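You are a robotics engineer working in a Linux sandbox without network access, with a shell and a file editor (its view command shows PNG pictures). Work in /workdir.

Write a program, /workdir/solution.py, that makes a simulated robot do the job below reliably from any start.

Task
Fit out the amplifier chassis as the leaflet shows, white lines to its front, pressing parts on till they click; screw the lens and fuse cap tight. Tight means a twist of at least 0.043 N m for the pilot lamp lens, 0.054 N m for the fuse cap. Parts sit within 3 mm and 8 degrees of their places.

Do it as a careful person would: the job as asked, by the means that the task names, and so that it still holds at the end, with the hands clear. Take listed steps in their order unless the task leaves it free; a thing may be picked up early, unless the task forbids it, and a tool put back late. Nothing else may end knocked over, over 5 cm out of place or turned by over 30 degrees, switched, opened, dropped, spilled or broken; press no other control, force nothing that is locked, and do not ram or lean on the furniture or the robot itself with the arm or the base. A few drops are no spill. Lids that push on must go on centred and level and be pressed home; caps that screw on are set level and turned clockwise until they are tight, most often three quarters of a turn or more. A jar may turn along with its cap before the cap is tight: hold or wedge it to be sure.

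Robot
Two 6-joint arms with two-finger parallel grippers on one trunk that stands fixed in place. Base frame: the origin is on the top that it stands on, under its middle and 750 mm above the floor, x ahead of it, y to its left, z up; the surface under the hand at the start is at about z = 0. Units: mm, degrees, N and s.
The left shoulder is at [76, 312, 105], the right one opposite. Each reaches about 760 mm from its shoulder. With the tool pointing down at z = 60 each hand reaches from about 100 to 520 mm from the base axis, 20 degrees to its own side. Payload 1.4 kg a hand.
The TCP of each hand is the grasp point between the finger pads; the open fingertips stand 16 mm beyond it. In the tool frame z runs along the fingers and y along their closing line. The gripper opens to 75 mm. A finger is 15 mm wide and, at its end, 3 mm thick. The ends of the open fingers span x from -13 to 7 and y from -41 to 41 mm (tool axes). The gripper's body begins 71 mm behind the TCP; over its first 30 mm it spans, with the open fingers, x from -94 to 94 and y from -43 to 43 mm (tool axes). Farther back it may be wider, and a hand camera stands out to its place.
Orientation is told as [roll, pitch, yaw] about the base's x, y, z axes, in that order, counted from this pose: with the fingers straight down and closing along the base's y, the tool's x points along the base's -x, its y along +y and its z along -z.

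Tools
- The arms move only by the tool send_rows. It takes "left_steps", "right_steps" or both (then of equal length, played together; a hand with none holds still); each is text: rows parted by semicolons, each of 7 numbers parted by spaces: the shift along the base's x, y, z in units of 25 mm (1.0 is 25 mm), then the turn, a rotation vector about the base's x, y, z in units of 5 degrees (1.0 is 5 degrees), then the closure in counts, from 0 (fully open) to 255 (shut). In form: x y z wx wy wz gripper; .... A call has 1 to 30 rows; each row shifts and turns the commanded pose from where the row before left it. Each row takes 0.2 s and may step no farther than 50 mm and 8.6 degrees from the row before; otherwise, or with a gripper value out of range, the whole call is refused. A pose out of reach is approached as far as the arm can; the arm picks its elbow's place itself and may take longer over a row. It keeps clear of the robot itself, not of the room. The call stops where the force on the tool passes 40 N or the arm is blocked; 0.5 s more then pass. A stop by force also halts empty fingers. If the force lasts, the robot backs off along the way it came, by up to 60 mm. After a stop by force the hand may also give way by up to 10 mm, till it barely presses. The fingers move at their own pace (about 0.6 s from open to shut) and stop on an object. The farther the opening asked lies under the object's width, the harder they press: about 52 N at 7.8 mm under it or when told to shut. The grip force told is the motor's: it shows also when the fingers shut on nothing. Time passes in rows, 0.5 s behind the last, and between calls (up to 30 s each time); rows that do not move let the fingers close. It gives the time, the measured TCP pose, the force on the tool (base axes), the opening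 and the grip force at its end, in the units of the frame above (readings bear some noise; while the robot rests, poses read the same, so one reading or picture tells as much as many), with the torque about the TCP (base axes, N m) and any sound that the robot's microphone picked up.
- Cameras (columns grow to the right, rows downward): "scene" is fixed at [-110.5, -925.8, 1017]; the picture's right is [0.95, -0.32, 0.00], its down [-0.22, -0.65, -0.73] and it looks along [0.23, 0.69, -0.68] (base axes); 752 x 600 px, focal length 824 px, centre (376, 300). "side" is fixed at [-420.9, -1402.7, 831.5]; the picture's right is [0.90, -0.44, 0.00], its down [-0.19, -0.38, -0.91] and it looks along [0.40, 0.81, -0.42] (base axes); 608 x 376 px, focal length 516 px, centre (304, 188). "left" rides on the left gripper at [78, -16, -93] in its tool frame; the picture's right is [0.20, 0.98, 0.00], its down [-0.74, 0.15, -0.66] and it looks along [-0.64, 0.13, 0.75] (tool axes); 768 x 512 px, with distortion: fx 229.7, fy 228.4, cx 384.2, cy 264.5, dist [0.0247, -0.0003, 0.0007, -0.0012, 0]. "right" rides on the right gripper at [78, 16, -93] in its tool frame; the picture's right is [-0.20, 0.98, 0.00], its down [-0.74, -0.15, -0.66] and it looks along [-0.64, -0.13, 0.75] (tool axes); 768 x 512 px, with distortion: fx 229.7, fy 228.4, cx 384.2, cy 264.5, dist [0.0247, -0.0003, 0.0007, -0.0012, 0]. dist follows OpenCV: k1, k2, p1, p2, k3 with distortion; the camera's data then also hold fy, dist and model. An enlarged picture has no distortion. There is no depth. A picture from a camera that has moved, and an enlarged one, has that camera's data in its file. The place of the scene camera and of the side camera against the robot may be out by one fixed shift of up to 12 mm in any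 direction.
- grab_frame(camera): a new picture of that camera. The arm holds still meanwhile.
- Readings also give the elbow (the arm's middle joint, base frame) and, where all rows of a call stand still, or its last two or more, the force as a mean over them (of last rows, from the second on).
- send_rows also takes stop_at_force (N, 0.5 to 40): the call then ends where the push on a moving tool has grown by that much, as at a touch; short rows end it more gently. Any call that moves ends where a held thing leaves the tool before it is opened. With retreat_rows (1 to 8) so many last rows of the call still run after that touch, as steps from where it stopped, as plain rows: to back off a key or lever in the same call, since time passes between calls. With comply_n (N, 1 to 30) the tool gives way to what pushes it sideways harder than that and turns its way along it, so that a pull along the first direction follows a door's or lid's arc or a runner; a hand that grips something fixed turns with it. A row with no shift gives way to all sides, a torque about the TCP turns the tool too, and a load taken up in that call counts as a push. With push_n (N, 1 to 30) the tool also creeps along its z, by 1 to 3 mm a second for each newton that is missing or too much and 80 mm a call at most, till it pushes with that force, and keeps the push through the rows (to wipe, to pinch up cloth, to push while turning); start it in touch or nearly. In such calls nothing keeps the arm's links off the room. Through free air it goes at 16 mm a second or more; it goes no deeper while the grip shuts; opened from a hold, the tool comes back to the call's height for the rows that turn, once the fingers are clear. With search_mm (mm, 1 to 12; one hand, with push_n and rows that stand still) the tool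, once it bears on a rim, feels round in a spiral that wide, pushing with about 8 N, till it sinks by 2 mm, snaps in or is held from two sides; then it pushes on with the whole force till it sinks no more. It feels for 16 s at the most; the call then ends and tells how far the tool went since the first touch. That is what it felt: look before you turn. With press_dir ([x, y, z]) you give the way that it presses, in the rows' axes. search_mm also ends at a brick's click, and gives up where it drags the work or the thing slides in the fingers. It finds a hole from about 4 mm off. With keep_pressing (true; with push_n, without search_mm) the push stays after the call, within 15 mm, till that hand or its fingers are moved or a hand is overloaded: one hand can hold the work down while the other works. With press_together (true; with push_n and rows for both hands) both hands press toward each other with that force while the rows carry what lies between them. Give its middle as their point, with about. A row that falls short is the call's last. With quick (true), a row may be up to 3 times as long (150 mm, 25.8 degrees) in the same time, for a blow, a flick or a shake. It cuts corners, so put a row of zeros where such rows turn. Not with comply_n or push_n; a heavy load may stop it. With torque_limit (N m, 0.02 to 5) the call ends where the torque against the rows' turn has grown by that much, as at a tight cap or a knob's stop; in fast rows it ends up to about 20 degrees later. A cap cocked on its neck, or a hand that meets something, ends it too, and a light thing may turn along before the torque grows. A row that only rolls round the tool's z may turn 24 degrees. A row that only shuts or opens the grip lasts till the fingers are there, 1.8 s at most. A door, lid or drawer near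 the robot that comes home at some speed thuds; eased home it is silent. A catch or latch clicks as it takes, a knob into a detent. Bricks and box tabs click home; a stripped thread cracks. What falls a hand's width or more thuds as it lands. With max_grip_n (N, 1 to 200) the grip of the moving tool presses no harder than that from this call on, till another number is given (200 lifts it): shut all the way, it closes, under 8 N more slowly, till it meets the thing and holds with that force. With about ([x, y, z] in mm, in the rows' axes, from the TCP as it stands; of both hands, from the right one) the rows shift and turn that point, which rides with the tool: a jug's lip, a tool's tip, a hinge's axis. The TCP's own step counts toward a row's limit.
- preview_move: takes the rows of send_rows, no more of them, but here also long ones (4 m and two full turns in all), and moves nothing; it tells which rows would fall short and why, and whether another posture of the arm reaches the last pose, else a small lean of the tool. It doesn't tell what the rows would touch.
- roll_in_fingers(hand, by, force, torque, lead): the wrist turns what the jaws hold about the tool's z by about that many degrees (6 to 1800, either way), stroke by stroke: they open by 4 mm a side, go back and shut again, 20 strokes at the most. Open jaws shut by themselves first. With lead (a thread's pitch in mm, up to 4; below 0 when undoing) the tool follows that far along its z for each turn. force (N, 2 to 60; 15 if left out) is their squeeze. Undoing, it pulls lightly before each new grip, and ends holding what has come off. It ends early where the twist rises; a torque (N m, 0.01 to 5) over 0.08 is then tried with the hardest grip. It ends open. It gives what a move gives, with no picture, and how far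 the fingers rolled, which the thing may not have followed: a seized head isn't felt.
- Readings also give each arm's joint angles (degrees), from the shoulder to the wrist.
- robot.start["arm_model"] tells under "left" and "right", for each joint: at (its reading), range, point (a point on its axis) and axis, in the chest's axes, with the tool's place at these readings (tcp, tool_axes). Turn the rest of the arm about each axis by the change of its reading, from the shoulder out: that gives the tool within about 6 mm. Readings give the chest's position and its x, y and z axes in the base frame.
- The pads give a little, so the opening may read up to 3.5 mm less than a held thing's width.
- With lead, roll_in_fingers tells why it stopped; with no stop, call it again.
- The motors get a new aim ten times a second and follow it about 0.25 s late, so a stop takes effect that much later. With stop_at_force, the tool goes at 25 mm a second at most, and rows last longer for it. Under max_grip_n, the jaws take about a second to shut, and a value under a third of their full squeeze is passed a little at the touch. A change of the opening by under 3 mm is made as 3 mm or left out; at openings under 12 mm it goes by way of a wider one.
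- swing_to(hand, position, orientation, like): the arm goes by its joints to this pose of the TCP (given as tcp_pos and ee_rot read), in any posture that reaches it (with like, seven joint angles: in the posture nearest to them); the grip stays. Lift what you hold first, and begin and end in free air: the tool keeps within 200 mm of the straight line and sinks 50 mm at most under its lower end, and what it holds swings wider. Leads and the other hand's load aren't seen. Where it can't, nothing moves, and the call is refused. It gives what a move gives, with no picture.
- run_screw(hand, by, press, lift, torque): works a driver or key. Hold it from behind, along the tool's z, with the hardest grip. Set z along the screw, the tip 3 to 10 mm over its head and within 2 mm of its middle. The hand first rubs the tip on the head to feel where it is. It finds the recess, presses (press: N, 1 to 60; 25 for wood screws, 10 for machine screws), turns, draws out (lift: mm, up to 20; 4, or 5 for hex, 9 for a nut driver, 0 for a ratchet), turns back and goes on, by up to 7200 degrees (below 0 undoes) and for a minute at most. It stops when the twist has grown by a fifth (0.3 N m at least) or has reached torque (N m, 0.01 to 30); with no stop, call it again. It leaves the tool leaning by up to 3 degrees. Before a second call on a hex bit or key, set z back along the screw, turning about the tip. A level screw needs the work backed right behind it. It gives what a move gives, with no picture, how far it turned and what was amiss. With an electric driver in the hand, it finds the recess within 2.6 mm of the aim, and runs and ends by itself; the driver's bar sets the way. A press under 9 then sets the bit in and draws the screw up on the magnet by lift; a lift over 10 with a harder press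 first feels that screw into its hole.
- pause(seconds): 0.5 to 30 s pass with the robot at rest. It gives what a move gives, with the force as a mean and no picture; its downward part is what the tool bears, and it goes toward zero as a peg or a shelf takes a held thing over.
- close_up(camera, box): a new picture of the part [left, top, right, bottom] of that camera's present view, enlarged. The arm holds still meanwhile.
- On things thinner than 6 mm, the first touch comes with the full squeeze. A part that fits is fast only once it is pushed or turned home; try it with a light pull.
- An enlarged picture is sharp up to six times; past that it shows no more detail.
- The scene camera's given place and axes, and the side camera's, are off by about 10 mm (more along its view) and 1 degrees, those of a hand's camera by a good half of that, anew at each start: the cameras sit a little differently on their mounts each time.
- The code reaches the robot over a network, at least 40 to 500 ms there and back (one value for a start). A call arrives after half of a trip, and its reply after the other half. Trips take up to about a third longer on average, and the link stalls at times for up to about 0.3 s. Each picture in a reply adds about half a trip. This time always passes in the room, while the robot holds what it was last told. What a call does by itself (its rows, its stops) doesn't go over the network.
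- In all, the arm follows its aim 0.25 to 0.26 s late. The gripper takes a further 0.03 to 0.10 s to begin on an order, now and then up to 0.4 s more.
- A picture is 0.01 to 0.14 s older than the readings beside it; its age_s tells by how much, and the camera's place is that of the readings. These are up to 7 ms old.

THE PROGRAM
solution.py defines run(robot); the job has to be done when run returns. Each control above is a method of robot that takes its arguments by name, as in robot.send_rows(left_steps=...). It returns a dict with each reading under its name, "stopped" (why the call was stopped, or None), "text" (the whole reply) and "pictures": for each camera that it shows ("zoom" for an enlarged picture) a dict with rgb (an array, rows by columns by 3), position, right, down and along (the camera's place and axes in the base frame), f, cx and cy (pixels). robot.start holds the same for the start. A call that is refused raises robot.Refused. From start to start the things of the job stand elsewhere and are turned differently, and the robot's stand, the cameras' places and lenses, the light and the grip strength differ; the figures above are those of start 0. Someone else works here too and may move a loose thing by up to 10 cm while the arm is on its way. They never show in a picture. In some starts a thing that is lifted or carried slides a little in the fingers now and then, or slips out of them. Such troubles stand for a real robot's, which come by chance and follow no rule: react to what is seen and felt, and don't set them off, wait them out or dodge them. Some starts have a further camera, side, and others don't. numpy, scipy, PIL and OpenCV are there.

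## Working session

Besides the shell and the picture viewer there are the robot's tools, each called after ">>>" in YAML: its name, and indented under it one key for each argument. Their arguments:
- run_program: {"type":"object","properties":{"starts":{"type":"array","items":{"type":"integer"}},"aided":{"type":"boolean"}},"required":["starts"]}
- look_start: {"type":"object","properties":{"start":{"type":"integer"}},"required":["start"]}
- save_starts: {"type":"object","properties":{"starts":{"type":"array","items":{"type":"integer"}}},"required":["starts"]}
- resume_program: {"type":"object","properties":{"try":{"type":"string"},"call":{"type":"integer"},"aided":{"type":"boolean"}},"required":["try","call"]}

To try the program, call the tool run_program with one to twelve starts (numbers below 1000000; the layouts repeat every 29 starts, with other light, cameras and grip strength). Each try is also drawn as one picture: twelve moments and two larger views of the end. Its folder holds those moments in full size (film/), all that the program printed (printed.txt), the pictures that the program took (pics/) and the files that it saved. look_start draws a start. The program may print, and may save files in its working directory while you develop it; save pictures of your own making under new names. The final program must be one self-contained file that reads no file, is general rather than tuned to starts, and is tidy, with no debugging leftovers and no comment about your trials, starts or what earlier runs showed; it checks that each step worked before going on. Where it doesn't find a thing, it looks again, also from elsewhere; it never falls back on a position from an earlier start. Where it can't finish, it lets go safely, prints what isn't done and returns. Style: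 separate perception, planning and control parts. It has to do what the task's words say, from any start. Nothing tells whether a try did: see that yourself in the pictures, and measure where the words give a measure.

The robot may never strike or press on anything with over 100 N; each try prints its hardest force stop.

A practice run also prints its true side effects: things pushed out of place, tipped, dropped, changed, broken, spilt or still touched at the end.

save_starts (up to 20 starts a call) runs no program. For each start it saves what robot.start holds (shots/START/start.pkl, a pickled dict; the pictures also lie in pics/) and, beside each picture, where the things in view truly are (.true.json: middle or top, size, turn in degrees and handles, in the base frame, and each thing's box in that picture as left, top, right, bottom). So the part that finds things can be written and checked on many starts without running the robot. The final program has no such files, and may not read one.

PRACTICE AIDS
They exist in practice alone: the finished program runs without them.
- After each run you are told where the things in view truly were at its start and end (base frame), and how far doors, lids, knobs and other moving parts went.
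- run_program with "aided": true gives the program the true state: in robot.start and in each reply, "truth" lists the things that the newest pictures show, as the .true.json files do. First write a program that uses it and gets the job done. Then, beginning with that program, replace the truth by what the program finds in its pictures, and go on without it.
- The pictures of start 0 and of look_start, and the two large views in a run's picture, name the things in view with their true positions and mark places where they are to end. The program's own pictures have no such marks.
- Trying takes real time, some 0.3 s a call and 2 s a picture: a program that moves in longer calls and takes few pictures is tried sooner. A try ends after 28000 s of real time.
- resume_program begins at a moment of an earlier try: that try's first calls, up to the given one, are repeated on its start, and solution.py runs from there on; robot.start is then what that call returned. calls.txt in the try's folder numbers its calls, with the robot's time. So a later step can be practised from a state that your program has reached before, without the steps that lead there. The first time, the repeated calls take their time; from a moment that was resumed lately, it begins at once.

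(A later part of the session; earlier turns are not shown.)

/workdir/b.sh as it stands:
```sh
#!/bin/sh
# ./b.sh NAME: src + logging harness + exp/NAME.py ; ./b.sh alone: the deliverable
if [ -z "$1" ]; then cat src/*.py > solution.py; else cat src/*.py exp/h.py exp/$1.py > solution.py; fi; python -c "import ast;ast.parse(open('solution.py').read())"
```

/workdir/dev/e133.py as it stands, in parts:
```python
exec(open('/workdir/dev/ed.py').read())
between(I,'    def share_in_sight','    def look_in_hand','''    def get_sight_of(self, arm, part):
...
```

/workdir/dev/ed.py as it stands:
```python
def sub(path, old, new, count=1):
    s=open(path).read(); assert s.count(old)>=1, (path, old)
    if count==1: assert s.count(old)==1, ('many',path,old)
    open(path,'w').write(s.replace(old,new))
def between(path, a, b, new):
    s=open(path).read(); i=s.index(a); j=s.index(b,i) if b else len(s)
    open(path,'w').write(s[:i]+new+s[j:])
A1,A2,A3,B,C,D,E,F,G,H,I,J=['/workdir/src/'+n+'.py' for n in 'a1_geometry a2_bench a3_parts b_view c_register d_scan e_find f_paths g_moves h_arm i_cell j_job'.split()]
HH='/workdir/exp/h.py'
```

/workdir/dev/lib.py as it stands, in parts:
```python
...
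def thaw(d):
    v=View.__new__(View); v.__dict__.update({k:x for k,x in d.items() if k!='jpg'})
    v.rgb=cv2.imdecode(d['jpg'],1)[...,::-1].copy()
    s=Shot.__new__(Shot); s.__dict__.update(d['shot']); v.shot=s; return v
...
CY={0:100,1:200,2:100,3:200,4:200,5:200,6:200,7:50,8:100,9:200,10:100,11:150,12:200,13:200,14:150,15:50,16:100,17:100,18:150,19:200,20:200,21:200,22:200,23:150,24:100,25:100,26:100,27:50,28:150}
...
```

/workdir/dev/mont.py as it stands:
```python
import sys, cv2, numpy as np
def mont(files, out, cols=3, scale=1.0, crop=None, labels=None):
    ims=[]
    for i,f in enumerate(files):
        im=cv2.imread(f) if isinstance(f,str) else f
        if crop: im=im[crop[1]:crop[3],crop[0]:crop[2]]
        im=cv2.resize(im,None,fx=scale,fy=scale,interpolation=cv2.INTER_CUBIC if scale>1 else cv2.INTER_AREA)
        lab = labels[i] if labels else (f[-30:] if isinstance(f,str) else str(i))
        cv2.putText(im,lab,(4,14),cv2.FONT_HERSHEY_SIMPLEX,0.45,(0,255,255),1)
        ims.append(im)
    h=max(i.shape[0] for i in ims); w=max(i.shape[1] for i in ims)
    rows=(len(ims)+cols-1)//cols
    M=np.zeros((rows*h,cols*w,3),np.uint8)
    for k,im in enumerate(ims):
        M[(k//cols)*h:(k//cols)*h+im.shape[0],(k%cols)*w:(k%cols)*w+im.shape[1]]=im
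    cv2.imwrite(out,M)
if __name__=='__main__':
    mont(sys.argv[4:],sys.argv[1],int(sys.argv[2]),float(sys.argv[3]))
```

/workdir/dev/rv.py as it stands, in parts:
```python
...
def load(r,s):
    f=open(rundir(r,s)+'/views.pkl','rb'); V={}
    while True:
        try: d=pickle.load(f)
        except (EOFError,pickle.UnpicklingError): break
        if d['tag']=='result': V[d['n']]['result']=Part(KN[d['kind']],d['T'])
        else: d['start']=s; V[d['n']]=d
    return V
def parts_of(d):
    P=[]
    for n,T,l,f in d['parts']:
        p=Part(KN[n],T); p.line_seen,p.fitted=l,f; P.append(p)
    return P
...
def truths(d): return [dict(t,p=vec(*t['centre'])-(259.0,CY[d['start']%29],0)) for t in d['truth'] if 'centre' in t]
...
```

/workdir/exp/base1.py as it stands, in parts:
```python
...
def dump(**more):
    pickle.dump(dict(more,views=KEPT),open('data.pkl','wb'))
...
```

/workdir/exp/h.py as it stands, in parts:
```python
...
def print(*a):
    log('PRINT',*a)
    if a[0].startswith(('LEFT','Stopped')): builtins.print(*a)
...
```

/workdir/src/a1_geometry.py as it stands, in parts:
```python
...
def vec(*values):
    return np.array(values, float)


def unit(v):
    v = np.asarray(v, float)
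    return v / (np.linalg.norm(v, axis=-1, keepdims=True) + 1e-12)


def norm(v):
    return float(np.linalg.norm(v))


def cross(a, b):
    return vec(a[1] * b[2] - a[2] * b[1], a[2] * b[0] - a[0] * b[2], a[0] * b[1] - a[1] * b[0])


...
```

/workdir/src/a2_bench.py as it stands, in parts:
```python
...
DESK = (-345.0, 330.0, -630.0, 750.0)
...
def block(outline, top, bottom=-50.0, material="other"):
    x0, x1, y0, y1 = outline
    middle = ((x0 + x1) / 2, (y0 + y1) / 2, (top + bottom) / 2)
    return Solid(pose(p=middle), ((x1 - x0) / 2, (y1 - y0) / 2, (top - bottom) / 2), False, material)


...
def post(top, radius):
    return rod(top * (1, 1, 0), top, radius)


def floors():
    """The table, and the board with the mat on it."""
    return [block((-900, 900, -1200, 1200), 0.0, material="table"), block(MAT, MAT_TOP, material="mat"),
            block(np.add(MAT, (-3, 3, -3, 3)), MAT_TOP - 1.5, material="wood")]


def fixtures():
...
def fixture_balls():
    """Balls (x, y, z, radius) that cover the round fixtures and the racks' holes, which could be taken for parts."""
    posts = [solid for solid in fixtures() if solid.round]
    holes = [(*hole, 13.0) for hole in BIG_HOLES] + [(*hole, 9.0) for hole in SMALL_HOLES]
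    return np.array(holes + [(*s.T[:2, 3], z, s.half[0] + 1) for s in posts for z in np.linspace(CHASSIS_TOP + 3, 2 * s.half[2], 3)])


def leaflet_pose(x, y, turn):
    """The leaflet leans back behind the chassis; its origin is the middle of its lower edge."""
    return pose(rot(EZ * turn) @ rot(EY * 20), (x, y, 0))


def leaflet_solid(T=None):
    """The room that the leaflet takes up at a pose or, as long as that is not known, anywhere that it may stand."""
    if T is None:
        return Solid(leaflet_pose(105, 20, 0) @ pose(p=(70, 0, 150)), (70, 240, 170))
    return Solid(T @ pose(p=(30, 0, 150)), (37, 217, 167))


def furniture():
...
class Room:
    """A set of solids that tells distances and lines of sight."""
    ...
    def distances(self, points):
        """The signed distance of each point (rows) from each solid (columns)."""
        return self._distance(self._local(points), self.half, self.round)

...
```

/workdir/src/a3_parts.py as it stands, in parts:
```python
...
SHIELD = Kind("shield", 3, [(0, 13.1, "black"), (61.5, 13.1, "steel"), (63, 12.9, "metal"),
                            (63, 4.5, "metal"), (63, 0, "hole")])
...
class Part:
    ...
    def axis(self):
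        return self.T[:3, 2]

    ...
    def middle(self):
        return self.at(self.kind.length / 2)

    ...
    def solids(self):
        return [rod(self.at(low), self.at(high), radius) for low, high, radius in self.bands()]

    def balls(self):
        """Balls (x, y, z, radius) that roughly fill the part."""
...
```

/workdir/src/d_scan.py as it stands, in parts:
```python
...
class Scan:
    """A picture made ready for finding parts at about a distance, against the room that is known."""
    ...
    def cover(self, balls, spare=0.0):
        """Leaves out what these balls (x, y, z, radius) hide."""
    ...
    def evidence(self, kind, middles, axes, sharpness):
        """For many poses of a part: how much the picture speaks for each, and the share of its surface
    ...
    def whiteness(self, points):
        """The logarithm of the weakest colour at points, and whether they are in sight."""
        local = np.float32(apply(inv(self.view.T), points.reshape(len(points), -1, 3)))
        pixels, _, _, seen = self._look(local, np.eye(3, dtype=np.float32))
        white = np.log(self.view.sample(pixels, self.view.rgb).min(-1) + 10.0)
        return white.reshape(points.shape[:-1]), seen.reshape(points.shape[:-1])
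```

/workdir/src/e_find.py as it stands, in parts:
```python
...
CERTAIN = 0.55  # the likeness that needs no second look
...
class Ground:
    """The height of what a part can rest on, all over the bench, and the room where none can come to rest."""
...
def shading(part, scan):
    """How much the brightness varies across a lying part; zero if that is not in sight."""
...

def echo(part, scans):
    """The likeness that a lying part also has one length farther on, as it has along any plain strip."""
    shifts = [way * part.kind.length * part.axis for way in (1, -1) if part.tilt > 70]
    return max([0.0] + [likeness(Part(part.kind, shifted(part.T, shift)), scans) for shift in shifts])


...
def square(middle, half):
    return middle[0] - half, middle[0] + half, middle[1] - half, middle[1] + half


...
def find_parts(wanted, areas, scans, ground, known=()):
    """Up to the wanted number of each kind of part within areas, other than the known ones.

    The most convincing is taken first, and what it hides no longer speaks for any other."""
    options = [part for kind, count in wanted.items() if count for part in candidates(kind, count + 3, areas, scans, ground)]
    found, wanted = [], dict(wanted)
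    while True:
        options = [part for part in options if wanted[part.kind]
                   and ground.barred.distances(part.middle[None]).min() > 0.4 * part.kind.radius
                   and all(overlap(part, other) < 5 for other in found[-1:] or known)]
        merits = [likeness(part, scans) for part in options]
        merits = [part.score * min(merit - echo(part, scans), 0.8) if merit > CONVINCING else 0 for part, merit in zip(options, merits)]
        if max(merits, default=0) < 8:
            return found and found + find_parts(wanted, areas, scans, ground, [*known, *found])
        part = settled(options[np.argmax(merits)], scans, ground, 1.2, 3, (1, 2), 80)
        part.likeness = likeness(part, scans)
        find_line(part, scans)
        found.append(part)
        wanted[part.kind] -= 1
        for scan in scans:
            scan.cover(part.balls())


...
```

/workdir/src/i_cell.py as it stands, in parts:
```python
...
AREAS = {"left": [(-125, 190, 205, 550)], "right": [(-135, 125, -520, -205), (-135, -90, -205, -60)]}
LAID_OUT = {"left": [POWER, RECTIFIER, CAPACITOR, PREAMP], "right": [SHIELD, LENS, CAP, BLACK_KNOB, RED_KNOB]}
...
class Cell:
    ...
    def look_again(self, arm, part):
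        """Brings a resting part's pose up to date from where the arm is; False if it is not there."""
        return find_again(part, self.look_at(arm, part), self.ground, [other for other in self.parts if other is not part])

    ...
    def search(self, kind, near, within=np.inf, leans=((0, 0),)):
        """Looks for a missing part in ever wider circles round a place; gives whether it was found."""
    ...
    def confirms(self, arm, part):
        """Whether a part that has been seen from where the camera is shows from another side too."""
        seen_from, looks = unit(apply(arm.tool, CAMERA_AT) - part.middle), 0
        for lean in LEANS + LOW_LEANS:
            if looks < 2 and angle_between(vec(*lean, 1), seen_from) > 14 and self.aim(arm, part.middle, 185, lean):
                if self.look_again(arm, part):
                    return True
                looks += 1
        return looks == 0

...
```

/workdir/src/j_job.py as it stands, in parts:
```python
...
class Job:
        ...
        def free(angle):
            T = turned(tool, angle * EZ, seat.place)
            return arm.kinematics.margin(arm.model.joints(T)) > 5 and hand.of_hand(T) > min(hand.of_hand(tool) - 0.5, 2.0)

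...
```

View /workdir/v/t.png

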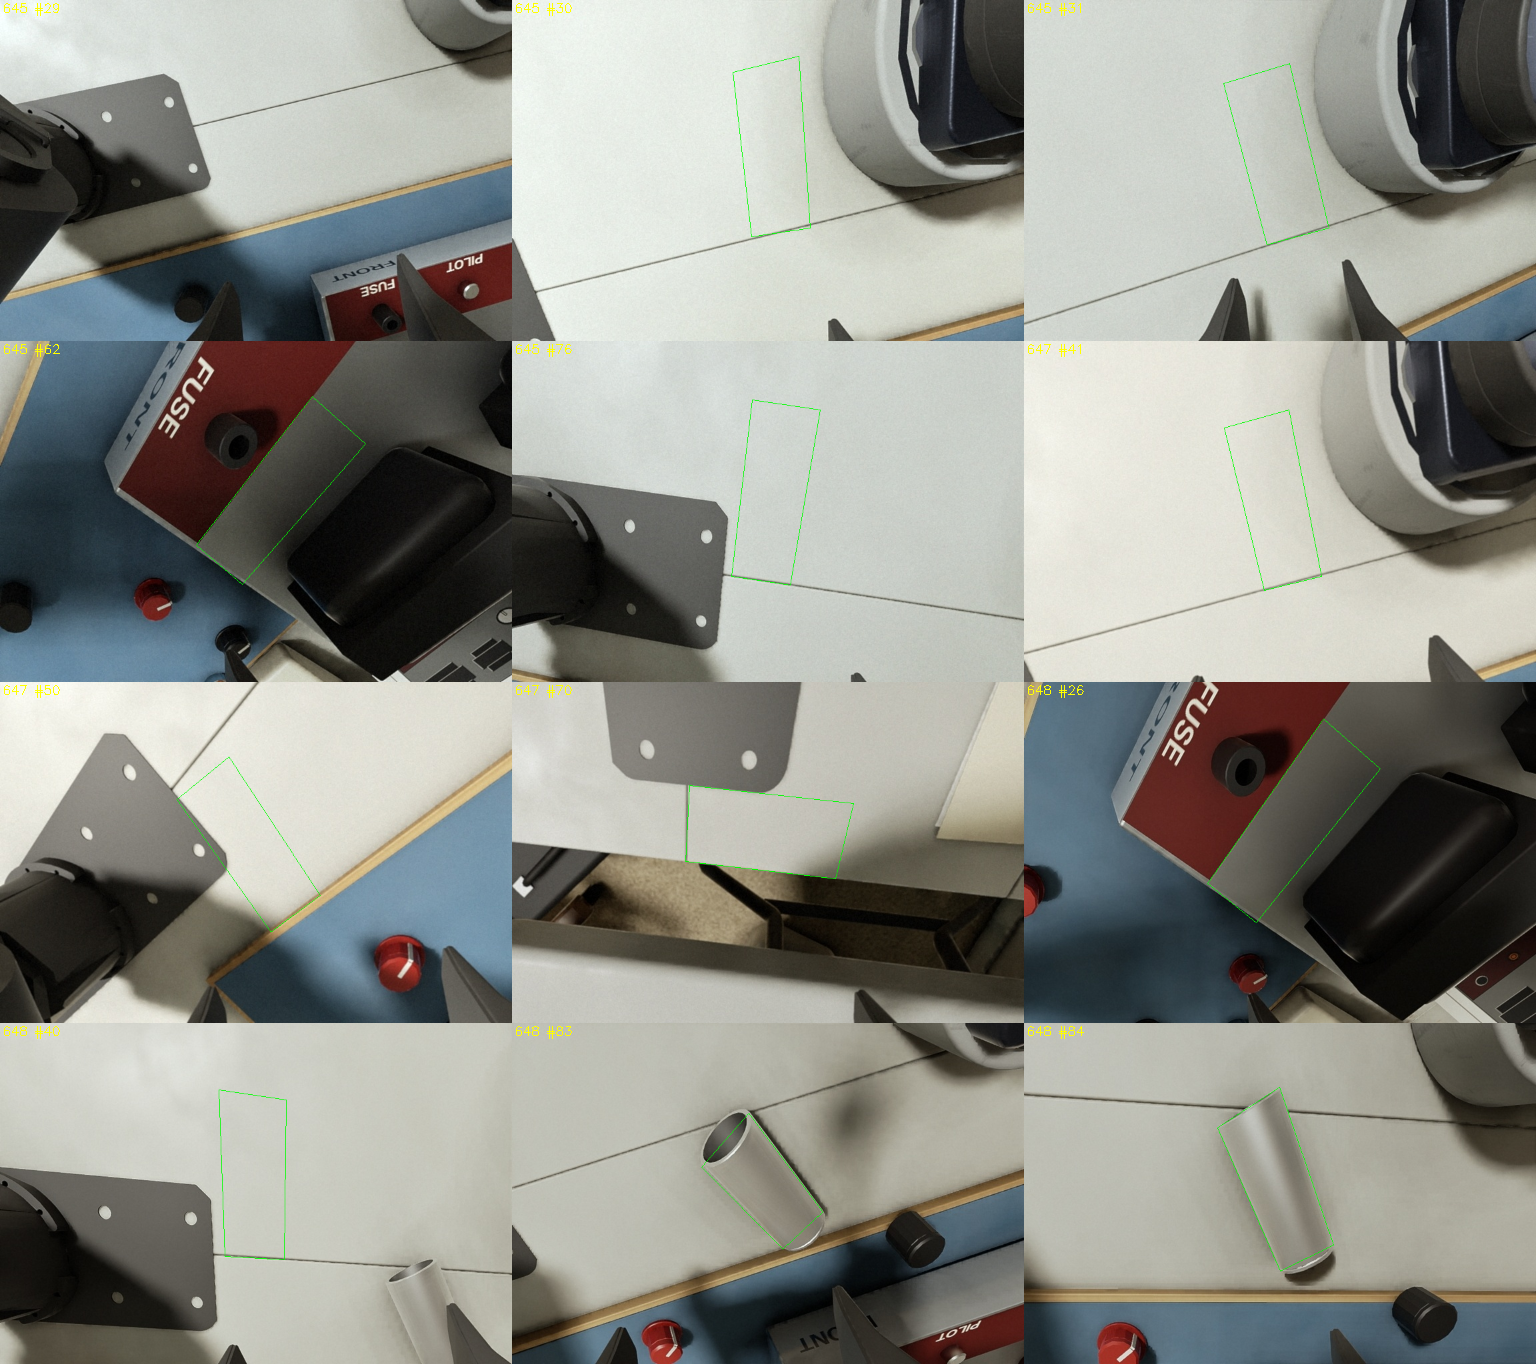

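```bash
cd /workdir; cat > dev/t136.py <<'E'
exec(open('/workdir/dev/rv.py').read())
import glob,re
def scan2(d):
    v=thaw(d); P=parts_of(d); w=d['without']; cy=CY[d['start']%29]; fy=300*(1 if d['arm']=='left' else -1)-cy
    room=Room(floors()+fixtures()+furniture()+[leaflet_solid(leaflet_pose(150,20,0)),block((-251,-147,fy-118,fy+118),35),post(vec(-199,fy,130),58),post(vec(-279,-cy,700),86)]+[so for i,p in enumerate(P) if i!=w for so in p.solids()])
    return Scan(v,room,norm(v.eye-d['target']))
def prof(part,scan):
    side = unit(cross(part.axis, scan.view.eye - part.middle))
    along, across = np.linspace(-0.35, 0.35, 9) * part.kind.length, np.linspace(-0.72, 0.72, 11) * part.kind.radius
    white, seen = scan.whiteness(part.middle + along[:, None, None] * part.axis + across[:, None] * side)
    rows = white[seen.min(1) > 0]
    if len(rows)<2: return None
    return np.median(rows,0)
def stats(part,scan):
    p=prof(part,scan)
    if p is None: return (0,0,0)
    x=np.linspace(-1,1,11)
    return np.ptp(p),np.ptp(p-np.polyval(np.polyfit(x,p,1),x)),(np.abs(np.diff(p)).sum()-abs(p[-1]-p[0]))/2
if __name__=='__main__':
  R=[]
  for r in (31,33,34,40,41,42):
    for dd in sorted(glob.glob(f'/workdir/runs/{r:03d}_start*')):
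        s=int(dd.split('start')[-1]); V=load(r,s); log=open(dd+'/log.txt').read()
        for l in log.split('\n'):
            m=re.search(r'again #(\d+).*? (True) moved (\S+) like (\S+) shield (.*)',l)
            if not m: continue
            d=V[int(m.group(1))]; p=d['result']
            if not 60<p.tilt<120: continue
            sc=scan2(d); real='err' in l
            _,shown,length=[float(a[0]) for a in sc.evidence(SHIELD,p.middle[None],p.axis[None],1)]
            R.append((r,s,d['n'],real,float(m.group(3)),float(m.group(4)),shown,length,*stats(p,sc),*p.middle,p.tilt))
  pickle.dump(R,open('/tmp/sh.pkl','wb'))
  A=np.array(R,float); np.set_printoptions(precision=2,suppress=True,linewidth=200)
  T=A[A[:,3]==1]; print(len(T),'real; pct 0,2,5,10,50 of moved like shown length ptp resid nonmono'); print(np.percentile(T[:,4:11],[0,2,5,10,50],axis=0))
  print(T[np.argsort(T[:,9])[:10]]); print('mirages'); print(A[A[:,3]==0])
E
timeout 550 python dev/t136.py
```

```text
131 real; pct 0,2,5,10,50 of moved like shown length ptp resid nonmono
[[  0.2    0.27   0.37 113.86   0.     0.     0.  ]
 [  0.2    0.32   0.78 173.96   0.13   0.05   0.  ]
 [  0.3    0.35   0.9  202.73   0.18   0.09   0.02]
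 [  0.4    0.4    0.98 228.78   0.2    0.13   0.04]
 [  1.2    1.22   1.   248.9    0.44   0.28   0.23]]
[[  31.    257.     73.      1.      0.8     0.46    0.37  113.86    0.      0.      0.     73.08 -406.47   22.07   90.  ]
 [  34.    352.     72.      1.      1.1     0.62    1.    260.71    0.04    0.03    0.02   40.87 -410.06   21.49   90.  ]
 [  31.    260.     64.      1.      0.6     0.33    1.    260.57    0.29    0.05    0.     31.42 -495.8    13.79   90.  ]
 [  33.    291.     55.      1.      2.4     0.38    1.    252.43    0.11    0.05    0.01   22.64 -345.34   22.28   90.  ]
 [  31.    251.     75.      1.      1.3     0.4     1.    258.96    0.28    0.06    0.     65.31 -475.7    13.43   90.  ]
 [  31.    251.     74.      1.      0.4     0.4     1.    258.96    0.27    0.06    0.     66.63 -475.73   13.32   90.  ]
 [  31.    257.     74.      1.      0.5     1.23    1.    232.98    0.3     0.08    0.03   25.92 -444.18   21.8    90.  ]
 [  33.    305.     92.      1.      4.3     0.65    1.    250.82    0.18    0.09    0.04  -31.05 -304.81   21.17   90.  ]
 [  33.    284.     94.      1.      3.1     1.11    1.    232.98    0.2     0.1     0.07   53.36 -412.66   22.06   90.  ]
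 [  31.    255.     86.      1.      1.7     1.53    1.    232.98    0.26    0.1     0.04   53.92 -410.38   22.04   90.  ]]
mirages
[[  31.    250.     87.      0.      5.4     0.35    1.    248.9     0.96    0.79    0.45  112.05 -527.92   14.79   85.98]
 [  31.    250.     88.      0.      3.3     0.37    0.78  221.49    0.64    0.51    0.21  108.75 -528.1    14.32   86.18]
 [  31.    250.    102.      0.      5.6     0.53    1.    248.9     0.15    0.1     0.01  -91.56 -475.02   15.64   84.99]
 [  31.    250.    103.      0.      3.9     0.56    1.    251.26    0.16    0.1     0.01  -88.48 -476.06   13.43   90.  ]
 [  31.    250.    104.      0.      6.5     0.38    1.    228.78    0.22    0.15    0.01  -94.92 -476.45   12.71   90.  ]
 [  31.    250.    118.      0.      4.7     0.64    1.    251.26    0.13    0.08    0.02   55.32 -474.8    16.49   83.51]
 [  31.    250.    119.      0.      7.7     0.58    1.    248.9     0.13    0.08    0.01   48.54 -474.2    20.08   74.38]
 [  31.    250.    120.      0.      2.3     0.59    1.    248.9     0.13    0.09    0.01   50.46 -473.34   19.06   76.46]
 [  31.    250.    126.      0.      8.8     0.61    1.    248.9     0.14    0.08    0.01   46.27 -473.28   18.29   69.68]
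 [  40.    574.     59.      0.      7.3     0.52    1.    248.9     0.47    0.33    0.02   29.08  -73.67  122.24   90.  ]
 [  40.    603.     50.      0.      8.8     0.66    0.08  136.45    0.      0.      0.     59.13  187.34   30.38   80.48]
 [  41.    616.    111.      0.      6.2     0.37    1.    251.26    0.5     0.06    0.    -31.18 -165.18   75.99   83.06]
 [  41.    616.    120.      0.      7.1     0.38    1.    251.26    0.41    0.34    0.03   38.91  -74.69  124.4    82.26]
 [  41.    616.    124.      0.      6.8     0.35    1.    251.26    0.58    0.49    0.08   39.1   -74.92  125.35   81.74]
 [  41.    616.    142.      0.      1.9     0.54    0.     65.41    0.      0.      0.     75.51 -170.48   22.9    90.  ]
 [  41.    616.    149.      0.      5.2     0.6     0.     69.08    0.      0.      0.     75.99 -174.66   21.87   90.  ]
 [  41.    616.    152.      0.      9.7     0.59    0.41  109.24    0.      0.      0.     52.07 -100.14   75.53   82.41]
 [  41.    616.    153.      0.      0.7     0.56    0.41  116.74    0.      0.      0.     52.12  -99.52   75.29   82.41]
 [  41.    616.    154.      0.     28.9     0.65    0.18  119.34    0.      0.      0.     54.66  -76.98   80.28   90.  ]
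 [  41.    616.    155.      0.     52.5     0.48    0.74  201.63    0.75    0.65    0.24   55.51 -107.77  122.74   88.75]
 [  41.    616.    171.      0.      3.9     0.59    0.     65.41    0.      0.      0.     76.13 -165.84   21.58   89.74]
 [  41.    616.    189.      0.      6.7     0.56    0.43  118.06    0.      0.      0.     57.07 -106.59   71.77   81.77]
 [  41.    616.    190.      0.      7.8     0.53    0.43  118.5     0.      0.      0.     55.18  -99.28   69.85   81.86]
 [  41.    616.    191.      0.     10.5     0.53    0.47  141.54    0.      0.      0.     60.7  -108.87   70.59   84.62]
 [  41.    616.    192.      0.      1.5     0.61    0.44  133.16    0.      0.      0.     59.72 -108.42   69.57   88.06]
 [  41.    616.    193.      0.     36.      0.8     0.08  102.82    0.      0.      0.     53.83 -132.03   89.34   87.37]
 [  41.    616.    194.      0.     24.5     0.58    0.06   79.76    0.      0.      0.     64.94 -125.15  110.1    84.89]
 [  41.    616.    212.      0.      8.3     0.61    0.18  135.85    0.      0.      0.     51.49  -52.49   77.1    81.35]
 [  42.    645.     30.      0.      5.4     0.41    0.84  169.83    0.      0.      0.   -236.62 -130.79   16.57   83.52]
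 [  42.    645.     31.      0.      5.4     0.51    0.99  173.59    0.      0.      0.   -240.48 -131.95   20.1    76.52]
 [  42.    645.     32.      0.      4.1     0.57    0.98  178.5     0.07    0.02    0.01 -237.46 -133.7    17.92   81.33]
 [  42.    645.     37.      0.      8.      0.49    1.    178.82    0.08    0.02    0.01 -236.81 -136.03   16.86   82.63]
 [  42.    645.     45.      0.      6.4     0.5     1.    178.82    0.07    0.01    0.   -234.47 -135.82   14.29   87.17]
 [  42.    645.     54.      0.      6.4     0.51    1.    178.82    0.07    0.02    0.03 -234.81 -136.13   15.57   85.27]
 [  42.    645.     62.      0.      6.6     0.37    1.    251.26    0.46    0.06    0.    -31.72 -164.17   76.45   81.98]
 [  42.    645.     76.      0.      3.9     0.45    0.85  178.8     0.      0.      0.   -235.85 -227.29   16.13   84.16]
 [  42.    645.     77.      0.      3.1     0.36    0.6   132.79    0.      0.      0.   -235.55 -227.86   13.06   90.  ]
 [  42.    645.     99.      0.     23.6     0.26    1.    178.5     0.09    0.02    0.   -238.39 -133.55   18.49   80.13]
 [  42.    645.    181.      0.     19.9     0.85    0.84  125.09    0.      0.      0.    158.3   179.98   15.35   90.  ]
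 [  42.    647.     41.      0.      3.8     0.41    0.81  162.39    0.      0.      0.   -233.57 -282.33   13.17   90.  ]
 [  42.    647.     42.      0.      5.5     0.56    0.12   90.33    0.      0.      0.   -231.95 -278.73   17.    110.39]
 [  42.    647.     43.      0.      7.      0.56    0.18  113.83    0.      0.      0.   -228.28 -276.68   22.59  110.4 ]
 [  42.    647.     50.      0.      1.5     0.45    0.92  196.31    0.      0.      0.   -164.09 -382.12   19.78   77.34]
 [  42.    647.     57.      0.      5.      0.47    0.92  196.31    0.      0.      0.   -164.26 -380.59   20.01   77.26]
 [  42.    647.     70.      0.      5.8     0.44    0.11   43.2     0.      0.      0.   -168.29 -611.24   14.61   90.  ]
 [  42.    647.     71.      0.      2.1     0.31    0.     11.53    0.      0.      0.   -166.59 -610.37   15.42   94.98]
 [  42.    648.     26.      0.      7.7     0.36    1.    251.26    0.31    0.03    0.    -31.23 -164.65   76.29   81.92]
 [  42.    648.     40.      0.      4.4     0.37    0.85  178.8     0.      0.      0.   -235.27 -276.9    15.36   85.63]
 [  42.    648.     41.      0.      4.9     0.44    0.71  151.72    0.      0.      0.   -235.77 -281.56   16.93   83.5 ]
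 [  42.    648.     45.      0.      3.2     0.33    0.8   148.13    0.      0.      0.   -235.8  -177.7    17.74   82.09]
 [  42.    648.     53.      0.      4.2     0.35    0.85  178.8     0.      0.      0.   -235.46 -277.11   15.29   85.58]
 [  42.    648.     60.      0.      5.4     0.38    1.    251.26    0.37    0.03    0.    -31.18 -164.93   76.01   82.01]]
```

```bash
cd /workdir; cat > dev/t137.py <<'E'
import sys
A=sys.argv[1:]; sys.argv=['x']
exec(open('/workdir/dev/t136.py').read().split("if __name__")[0])
g=Ground(); np.set_printoptions(precision=0,suppress=True)
TRUE={616:(-269,-571,12),645:(-269,-568,12),647:(-53,-69,71),648:(-175,-189,12)}
for a in A:
    r,s=map(int,a.split(':')); V=load(r,s); seen=set()
    for n,d in V.items():
        if d['tag']!='scan' or d['call']<101 or d['without'] is not None or 'result' in d: continue
        key=tuple(d['target'][:2].round())
        if key in seen: continue
        seen.add(key)
        sc=scan2(d); P=parts_of(d)
        for b in [p.balls() for p in P]+[fixture_balls()]: sc.cover(b)
        area = np.clip(square(d['target'], 100), np.repeat(DESK[::2], 2), (205, 205, DESK[3], DESK[3]))
        fr=sc.free.copy()
        F=find_parts({SHIELD:1},[area],[sc],g,P); sc.free=fr
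        near=norm(d['target'][:2]-TRUE[s][:2])<130
        if F or near: print(s,n,d['target'][:2],'NEAR' if near else '',[(p.middle,round(p.tilt),'REAL' if norm(p.middle-TRUE[s])<8 else '',f'like {p.likeness:.2f} sc {p.score:.0f} shade '+' '.join(f'{v:.2f}' for v in stats(p,sc))) for p in F],flush=True)
E
(timeout 500 python dev/t137.py 41:616 42:648 > /tmp/a.txt 2>&1 &); timeout 500 python dev/t137.py 42:645 42:647 > /tmp/b.txt 2>&1; sleep 20; sed 's/array//g' /tmp/a.txt /tmp/b.txt
```

```text
616 20 [ -60. -330.]  [(([-140., -394.,   17.]), 97, '', 'like 0.06 sc 45 shade 0.07 0.03 0.01')]
616 22 [ -60. -440.]  [(([-141., -428.,   13.]), 90, '', 'like 0.32 sc 41 shade 0.00 0.00 0.00')]
616 23 [ -60. -220.]  [(([ -27., -170.,   75.]), 97, '', 'like 0.40 sc 73 shade 0.24 0.08 0.02')]
616 29 [-170. -220.]  [(([-232., -123.,   17.]), 98, '', 'like 0.48 sc 82 shade 0.00 0.00 0.00')]
616 32 [ 140. -330.]  [(([ 132., -413.,   17.]), 82, '', 'like 0.45 sc 52 shade 0.00 0.00 0.00')]
616 37 [  40. -550.]  [(([  54., -615.,   17.]), 83, '', 'like 0.46 sc 61 shade 2.06 1.97 0.04')]
616 44 [-170. -550.] NEAR []
616 49 [-170. -110.]  [(([-70., -33.,  91.]), 0, '', 'like 0.31 sc 28 shade 0.00 0.00 0.00')]
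616 54 [-280. -550.] NEAR []
616 70 [140. 220.]  [(([ 85., 171.,  74.]), 96, '', 'like 0.32 sc 59 shade 1.18 0.86 0.07')]
616 82 [-170.  440.]  [(([-232.,  372.,   16.]), 98, '', 'like 0.34 sc 47 shade 0.00 0.00 0.00')]
616 157 [  56. -108.]  [(([ 56., -25.,  72.]), 90, '', 'like 0.35 sc 35 shade 0.00 0.00 0.00')]
616 214 [ 51. -52.]  [(([57., 45., 72.]), 89, '', 'like 0.30 sc 39 shade 0.00 0.00 0.00')]
648 20 [ -60. -330.]  [(([-141., -436.,   14.]), 90, '', 'like 0.27 sc 38 shade 0.00 0.00 0.00')]
648 24 [ -60. -220.] NEAR [(([ -26., -170.,   74.]), 96, '', 'like 0.40 sc 70 shade 0.27 0.03 0.00')]
648 35 [-170. -110.] NEAR [(([-208., -157.,   13.]), 90, '', 'like 0.33 sc 78 shade 0.00 0.00 0.00')]
648 38 [-170. -220.] NEAR [(([-162., -279.,   18.]), 81, '', 'like 0.34 sc 47 shade 0.00 0.00 0.00')]
648 43 [-236. -282.] NEAR []
648 44 [-280. -220.] NEAR [(([-238., -180.,   19.]), 78, '', 'like 0.41 sc 50 shade 0.00 0.00 0.00')]
648 47 [-236. -178.] NEAR [(([-173., -276.,   17.]), 96, '', 'like 0.38 sc 43 shade 0.00 0.00 0.00')]
645 29 [-170. -220.]  [(([-232., -127.,   17.]), 97, '', 'like 0.49 sc 68 shade 0.00 0.00 0.00')]
645 36 [-280. -110.]  [(([-239., -129.,   19.]), 79, '', 'like 0.48 sc 53 shade 0.00 0.00 0.00')]
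645 40 [-237. -136.]  [(([-174., -225.,   17.]), 98, '', 'like 0.35 sc 39 shade 0.00 0.00 0.00')]
645 49 [-234. -136.]  [(([-174., -225.,   16.]), 97, '', 'like 0.43 sc 49 shade 0.00 0.00 0.00')]
645 57 [ -60. -110.]  [(([ -34., -165.,   75.]), 86, '', 'like 0.38 sc 46 shade 0.44 0.10 0.03')]
645 90 [-280. -220.]  [(([-234., -119.,   13.]), 91, '', 'like 0.37 sc 51 shade 0.00 0.00 0.00')]
645 101 [-238. -134.]  [(([-174., -227.,   16.]), 96, '', 'like 0.31 sc 40 shade 0.00 0.00 0.00')]
645 169 [-170.  330.]  [(([-213.,  373.,   13.]), 90, '', 'like 0.40 sc 59 shade 0.00 0.00 0.00')]
645 180 [140. 220.]  [(([138., 203.,  16.]), 96, '', 'like 0.29 sc 25 shade 0.27 0.23 0.14')]
647 27 [ -60. -550.]  [(([ -25., -618.,   13.]), 90, '', 'like 0.37 sc 58 shade 2.05 1.96 0.04')]
647 32 [ 140. -330.]  [(([  71., -427.,   23.]), 94, '', 'like 0.35 sc 41 shade 0.00 0.00 0.00')]
647 36 [-170. -550.]  [(([-137., -540.,   18.]), 80, '', 'like 0.01 sc 56 shade 0.18 0.13 0.03')]
647 39 [-170. -330.]  [(([-232., -283.,   17.]), 97, '', 'like 0.53 sc 77 shade 0.00 0.00 0.00')]
647 52 [-164. -382.]  [(([-231., -277.,   17.]), 99, '', 'like 0.59 sc 81 shade 0.00 0.00 0.00')]
```

```bash
cd /workdir; cat > dev/e138.py <<'E'
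exec(open('/workdir/dev/ed.py').read())
sub(E,'''def echo(part, scans):''','''def can_be(part, scans, ground):
    """Whether a pose is worth weighing: a part can rest there and, if it is a lying shield, its shading is in sight."""
    return (ground.barred.distances(part.middle[None]).min() > 0.4 * part.kind.radius
            and (part.kind is not SHIELD or not 60 < part.tilt < 120 or any(shading(part, scan) for scan in scans)))


def echo(part, scans):''')
sub(E,'''        options = [part for part in options if wanted[part.kind]
                   and ground.barred.distances(part.middle[None]).min() > 0.4 * part.kind.radius
''','''        options = [part for part in options if wanted[part.kind] and can_be(part, scans, ground)
''')
sub(I,'''        """Whether a part that has been seen from where the camera is shows from another side too."""''','''        """Whether a part that has been seen from where the camera is shows at the same place from another side too."""''')
sub(I,'''                if self.look_again(arm, part):
                    return True
                looks += 1''','''                before = part.middle
                if self.look_again(arm, part) and (norm(part.middle - before) < 3.5 or part.likeness > CERTAIN):
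                    return True
                looks += 1''')
E
python dev/e138.py; ./b.sh; grep -n "solution\|src" dev/lib.py | head -3
(timeout 500 python dev/t137.py 41:616 42:648 > /tmp/a.txt 2>&1 &); timeout 500 python dev/t137.py 42:645 42:647 > /tmp/b.txt 2>&1; sleep 10; sed 's/array//g' /tmp/a.txt /tmp/b.txt
```

```text
2:for _f in sorted(glob.glob('/workdir/src/*.py')): exec(compile(open(_f).read(),_f,'exec'))
616 23 [ -60. -220.]  [(([ -27., -170.,   75.]), 97, '', 'like 0.40 sc 73 shade 0.24 0.08 0.02')]
616 37 [  40. -550.]  [(([  54., -615.,   17.]), 83, '', 'like 0.46 sc 61 shade 2.06 1.97 0.04')]
616 44 [-170. -550.] NEAR []
616 49 [-170. -110.]  [(([-70., -33.,  91.]), 0, '', 'like 0.31 sc 28 shade 0.00 0.00 0.00')]
616 54 [-280. -550.] NEAR []
616 70 [140. 220.]  [(([ 85., 171.,  74.]), 96, '', 'like 0.32 sc 59 shade 1.18 0.86 0.07')]
648 24 [ -60. -220.] NEAR [(([ -26., -170.,   74.]), 96, '', 'like 0.40 sc 70 shade 0.27 0.03 0.00')]
648 35 [-170. -110.] NEAR [(([-174., -188.,   14.]), 90, 'REAL', 'like 0.37 sc 54 shade 0.59 0.47 0.34')]
648 38 [-170. -220.] NEAR [(([-173., -191.,   19.]), 80, 'REAL', 'like 0.30 sc 53 shade 0.55 0.49 0.30')]
648 43 [-236. -282.] NEAR []
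648 44 [-280. -220.] NEAR []
648 47 [-236. -178.] NEAR []
645 57 [ -60. -110.]  [(([ -34., -165.,   75.]), 86, '', 'like 0.38 sc 46 shade 0.44 0.10 0.03')]
645 180 [140. 220.]  [(([138., 203.,  16.]), 96, '', 'like 0.29 sc 25 shade 0.27 0.23 0.14')]
647 27 [ -60. -550.]  [(([ -25., -618.,   13.]), 90, '', 'like 0.37 sc 58 shade 2.05 1.96 0.04')]
647 36 [-170. -550.]  [(([-137., -540.,   18.]), 80, '', 'like 0.01 sc 56 shade 0.18 0.13 0.03')]
```

```bash
cd /workdir; cat > dev/t139.py <<'E'
import sys; A=sys.argv[1:]; sys.argv=['x']
exec(open('/workdir/dev/t136.py').read().split("if __name__")[0])
import glob
g=Ground(); np.set_printoptions(precision=0,suppress=True); done=set()
for r in (34,33,31,30,29,27):
    for dd in sorted(glob.glob(f'/workdir/runs/{r:03d}_start*')):
        s=int(dd.split('start')[-1])
        if s%29 in done or s%29%2!=int(A[0]): continue
        V=load(r,s); D=[d for d in V.values() if d['tag']=='scan' and d['arm']=='right' and d['without'] is None and 'result' not in d]
        D=[d for d in D if d['call']==D[0]['call']]
        if len(D)<5: continue
        done.add(s%29); S=[scan2(d) for d in D]
        F=find_parts({k:k.count for k in LAID_OUT['right']},AREAS['right'],S,g)
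        T=[t['p'] for d in D for t in truths(d) if t['name'].startswith('tube sh')]
        print(r,s,s%29,len(F),[(round(min([norm(p.middle-t) for t in T],default=-1),1),round(p.tilt),round(p.likeness,2)) for p in F if p.kind is SHIELD],flush=True)
E
(timeout 560 python dev/t139.py 0 > /tmp/a.txt 2>&1 &); timeout 560 python dev/t139.py 1 > /tmp/b.txt 2>&1; sleep 15; sed 's/np.float64//g' /tmp/a.txt /tmp/b.txt
```

```text
34 348 0 10 [(0.8, 90, (1.51)), (0.9, 0, 0.74), (0.7, 0, 0.55)]
34 350 2 10 [(1.3, 90, (1.48)), (1.1, 90, (1.28)), (0.5, 0, 0.62)]
34 352 4 10 [(1.4, 90, (1.49)), (1.6, 90, (1.39)), (0.9, 0, 0.63)]
34 356 8 10 [(0.9, 90, (1.26)), (0.5, 0, 0.7), (0.7, 0, 0.73)]
34 358 10 10 [(1.2, 90, (1.19)), (0.8, 0, 0.68), (0.8, 0, 0.71)]
34 360 12 10 [(0.9, 100, (0.86)), (1.3, 0, 0.64), (1.0, 0, 0.64)]
34 362 14 10 [(1.4, 90, (1.35)), (1.2, 90, (1.28)), (0.7, 0, 0.71)]
34 366 18 10 [(0.8, 0, 0.67), (0.8, 0, 0.6), (5.5, 90, (0.33))]
33 296 6 10 [(1.2, 90, (1.58)), (1.0, 90, (1.33)), (0.9, 0, 0.81)]
33 306 16 10 [(1.1, 90, (1.42)), (0.9, 90, (1.3)), (2.0, 0, 0.65)]
33 312 22 10 [(1.4, 90, (1.36)), (1.2, 90, (0.91)), (1.0, 0, 0.63)]
33 316 26 10 [(1.1, 90, (1.38)), (0.8, 0, 0.71), (0.7, 0, 0.63)]
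31 252 20 10 [(1.7, 90, (1.49)), (1.1, 90, (1.01)), (1.2, 0, 0.74)]
31 256 24 10 [(1.4, 90, (1.34)), (1.0, 90, (1.23)), (1.2, 0, 0.67)]
31 260 28 10 [(1.0, 0, 0.74), (0.9, 0, 0.69), (1.6, 90, (0.35))]
34 351 3 10 [(0.8, 90, (1.43)), (0.8, 0, 0.72), (1.3, 90, (0.62))]
34 355 7 10 [(0.9, 90, (1.25)), (0.6, 0, 0.69), (0.4, 0, 0.6)]
34 359 11 10 [(0.5, 107, (0.97)), (0.6, 0, 0.73), (0.7, 0, 0.68)]
34 361 13 10 [(1.1, 0, 0.7), (1.0, 0, 0.6), (1.0, 0, 0.59)]
33 284 23 10 [(1.2, 90, (1.24)), (0.9, 0, 0.66), (1.1, 90, (0.44))]
33 291 1 10 [(1.5, 90, (1.45)), (1.8, 90, (1.29)), (1.6, 90, (1.24))]
33 295 5 10 [(1.4, 90, (1.43)), (1.2, 90, (1.26)), (0.6, 0, 0.68)]
33 299 9 10 [(1.1, 90, (1.01)), (1.0, 0, 0.72), (1.0, 0, 0.63)]
33 305 15 10 [(0.9, 90, (1.26)), (1.1, 90, (1.33)), (1.0, 90, (1.05))]
33 307 17 10 [(0.8, 90, (1.36)), (0.6, 0, 0.65), (0.7, 0, 0.57)]
31 251 19 10 [(1.5, 90, (1.52)), (1.1, 0, 0.59), (1.9, 90, (0.26))]
31 253 21 10 [(1.5, 90, (1.38)), (1.3, 90, (1.48)), (0.8, 90, (0.98))]
31 257 25 10 [(1.4, 90, (1.2)), (1.2, 90, (1.18)), (1.1, 0, 0.58)]
31 259 27 10 [(0.6, 90, (1.27)), (0.9, 90, (1.31)), (0.4, 0, 0.59)]
```

```bash
cd /workdir; ./b.sh; cp solution.py bak/solution_v18.py; cp -r src bak/src_18; timeout 300 python dev/fake.py 8 2>&1 | tail -1; python -m pyflakes solution.py 2>&1 | head; awk 'length>150' solution.py | wc -l; grep -nE "open\(|pickle|truth|aided" solution.py | head; md5sum solution.py
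```

```text
layout 8 t 1074 calls 564 pics 214 cpu 81
python3.13: No module named pyflakes
1
b04b5d07d6b57c9713c66ede2e86ba14  solution.py
```

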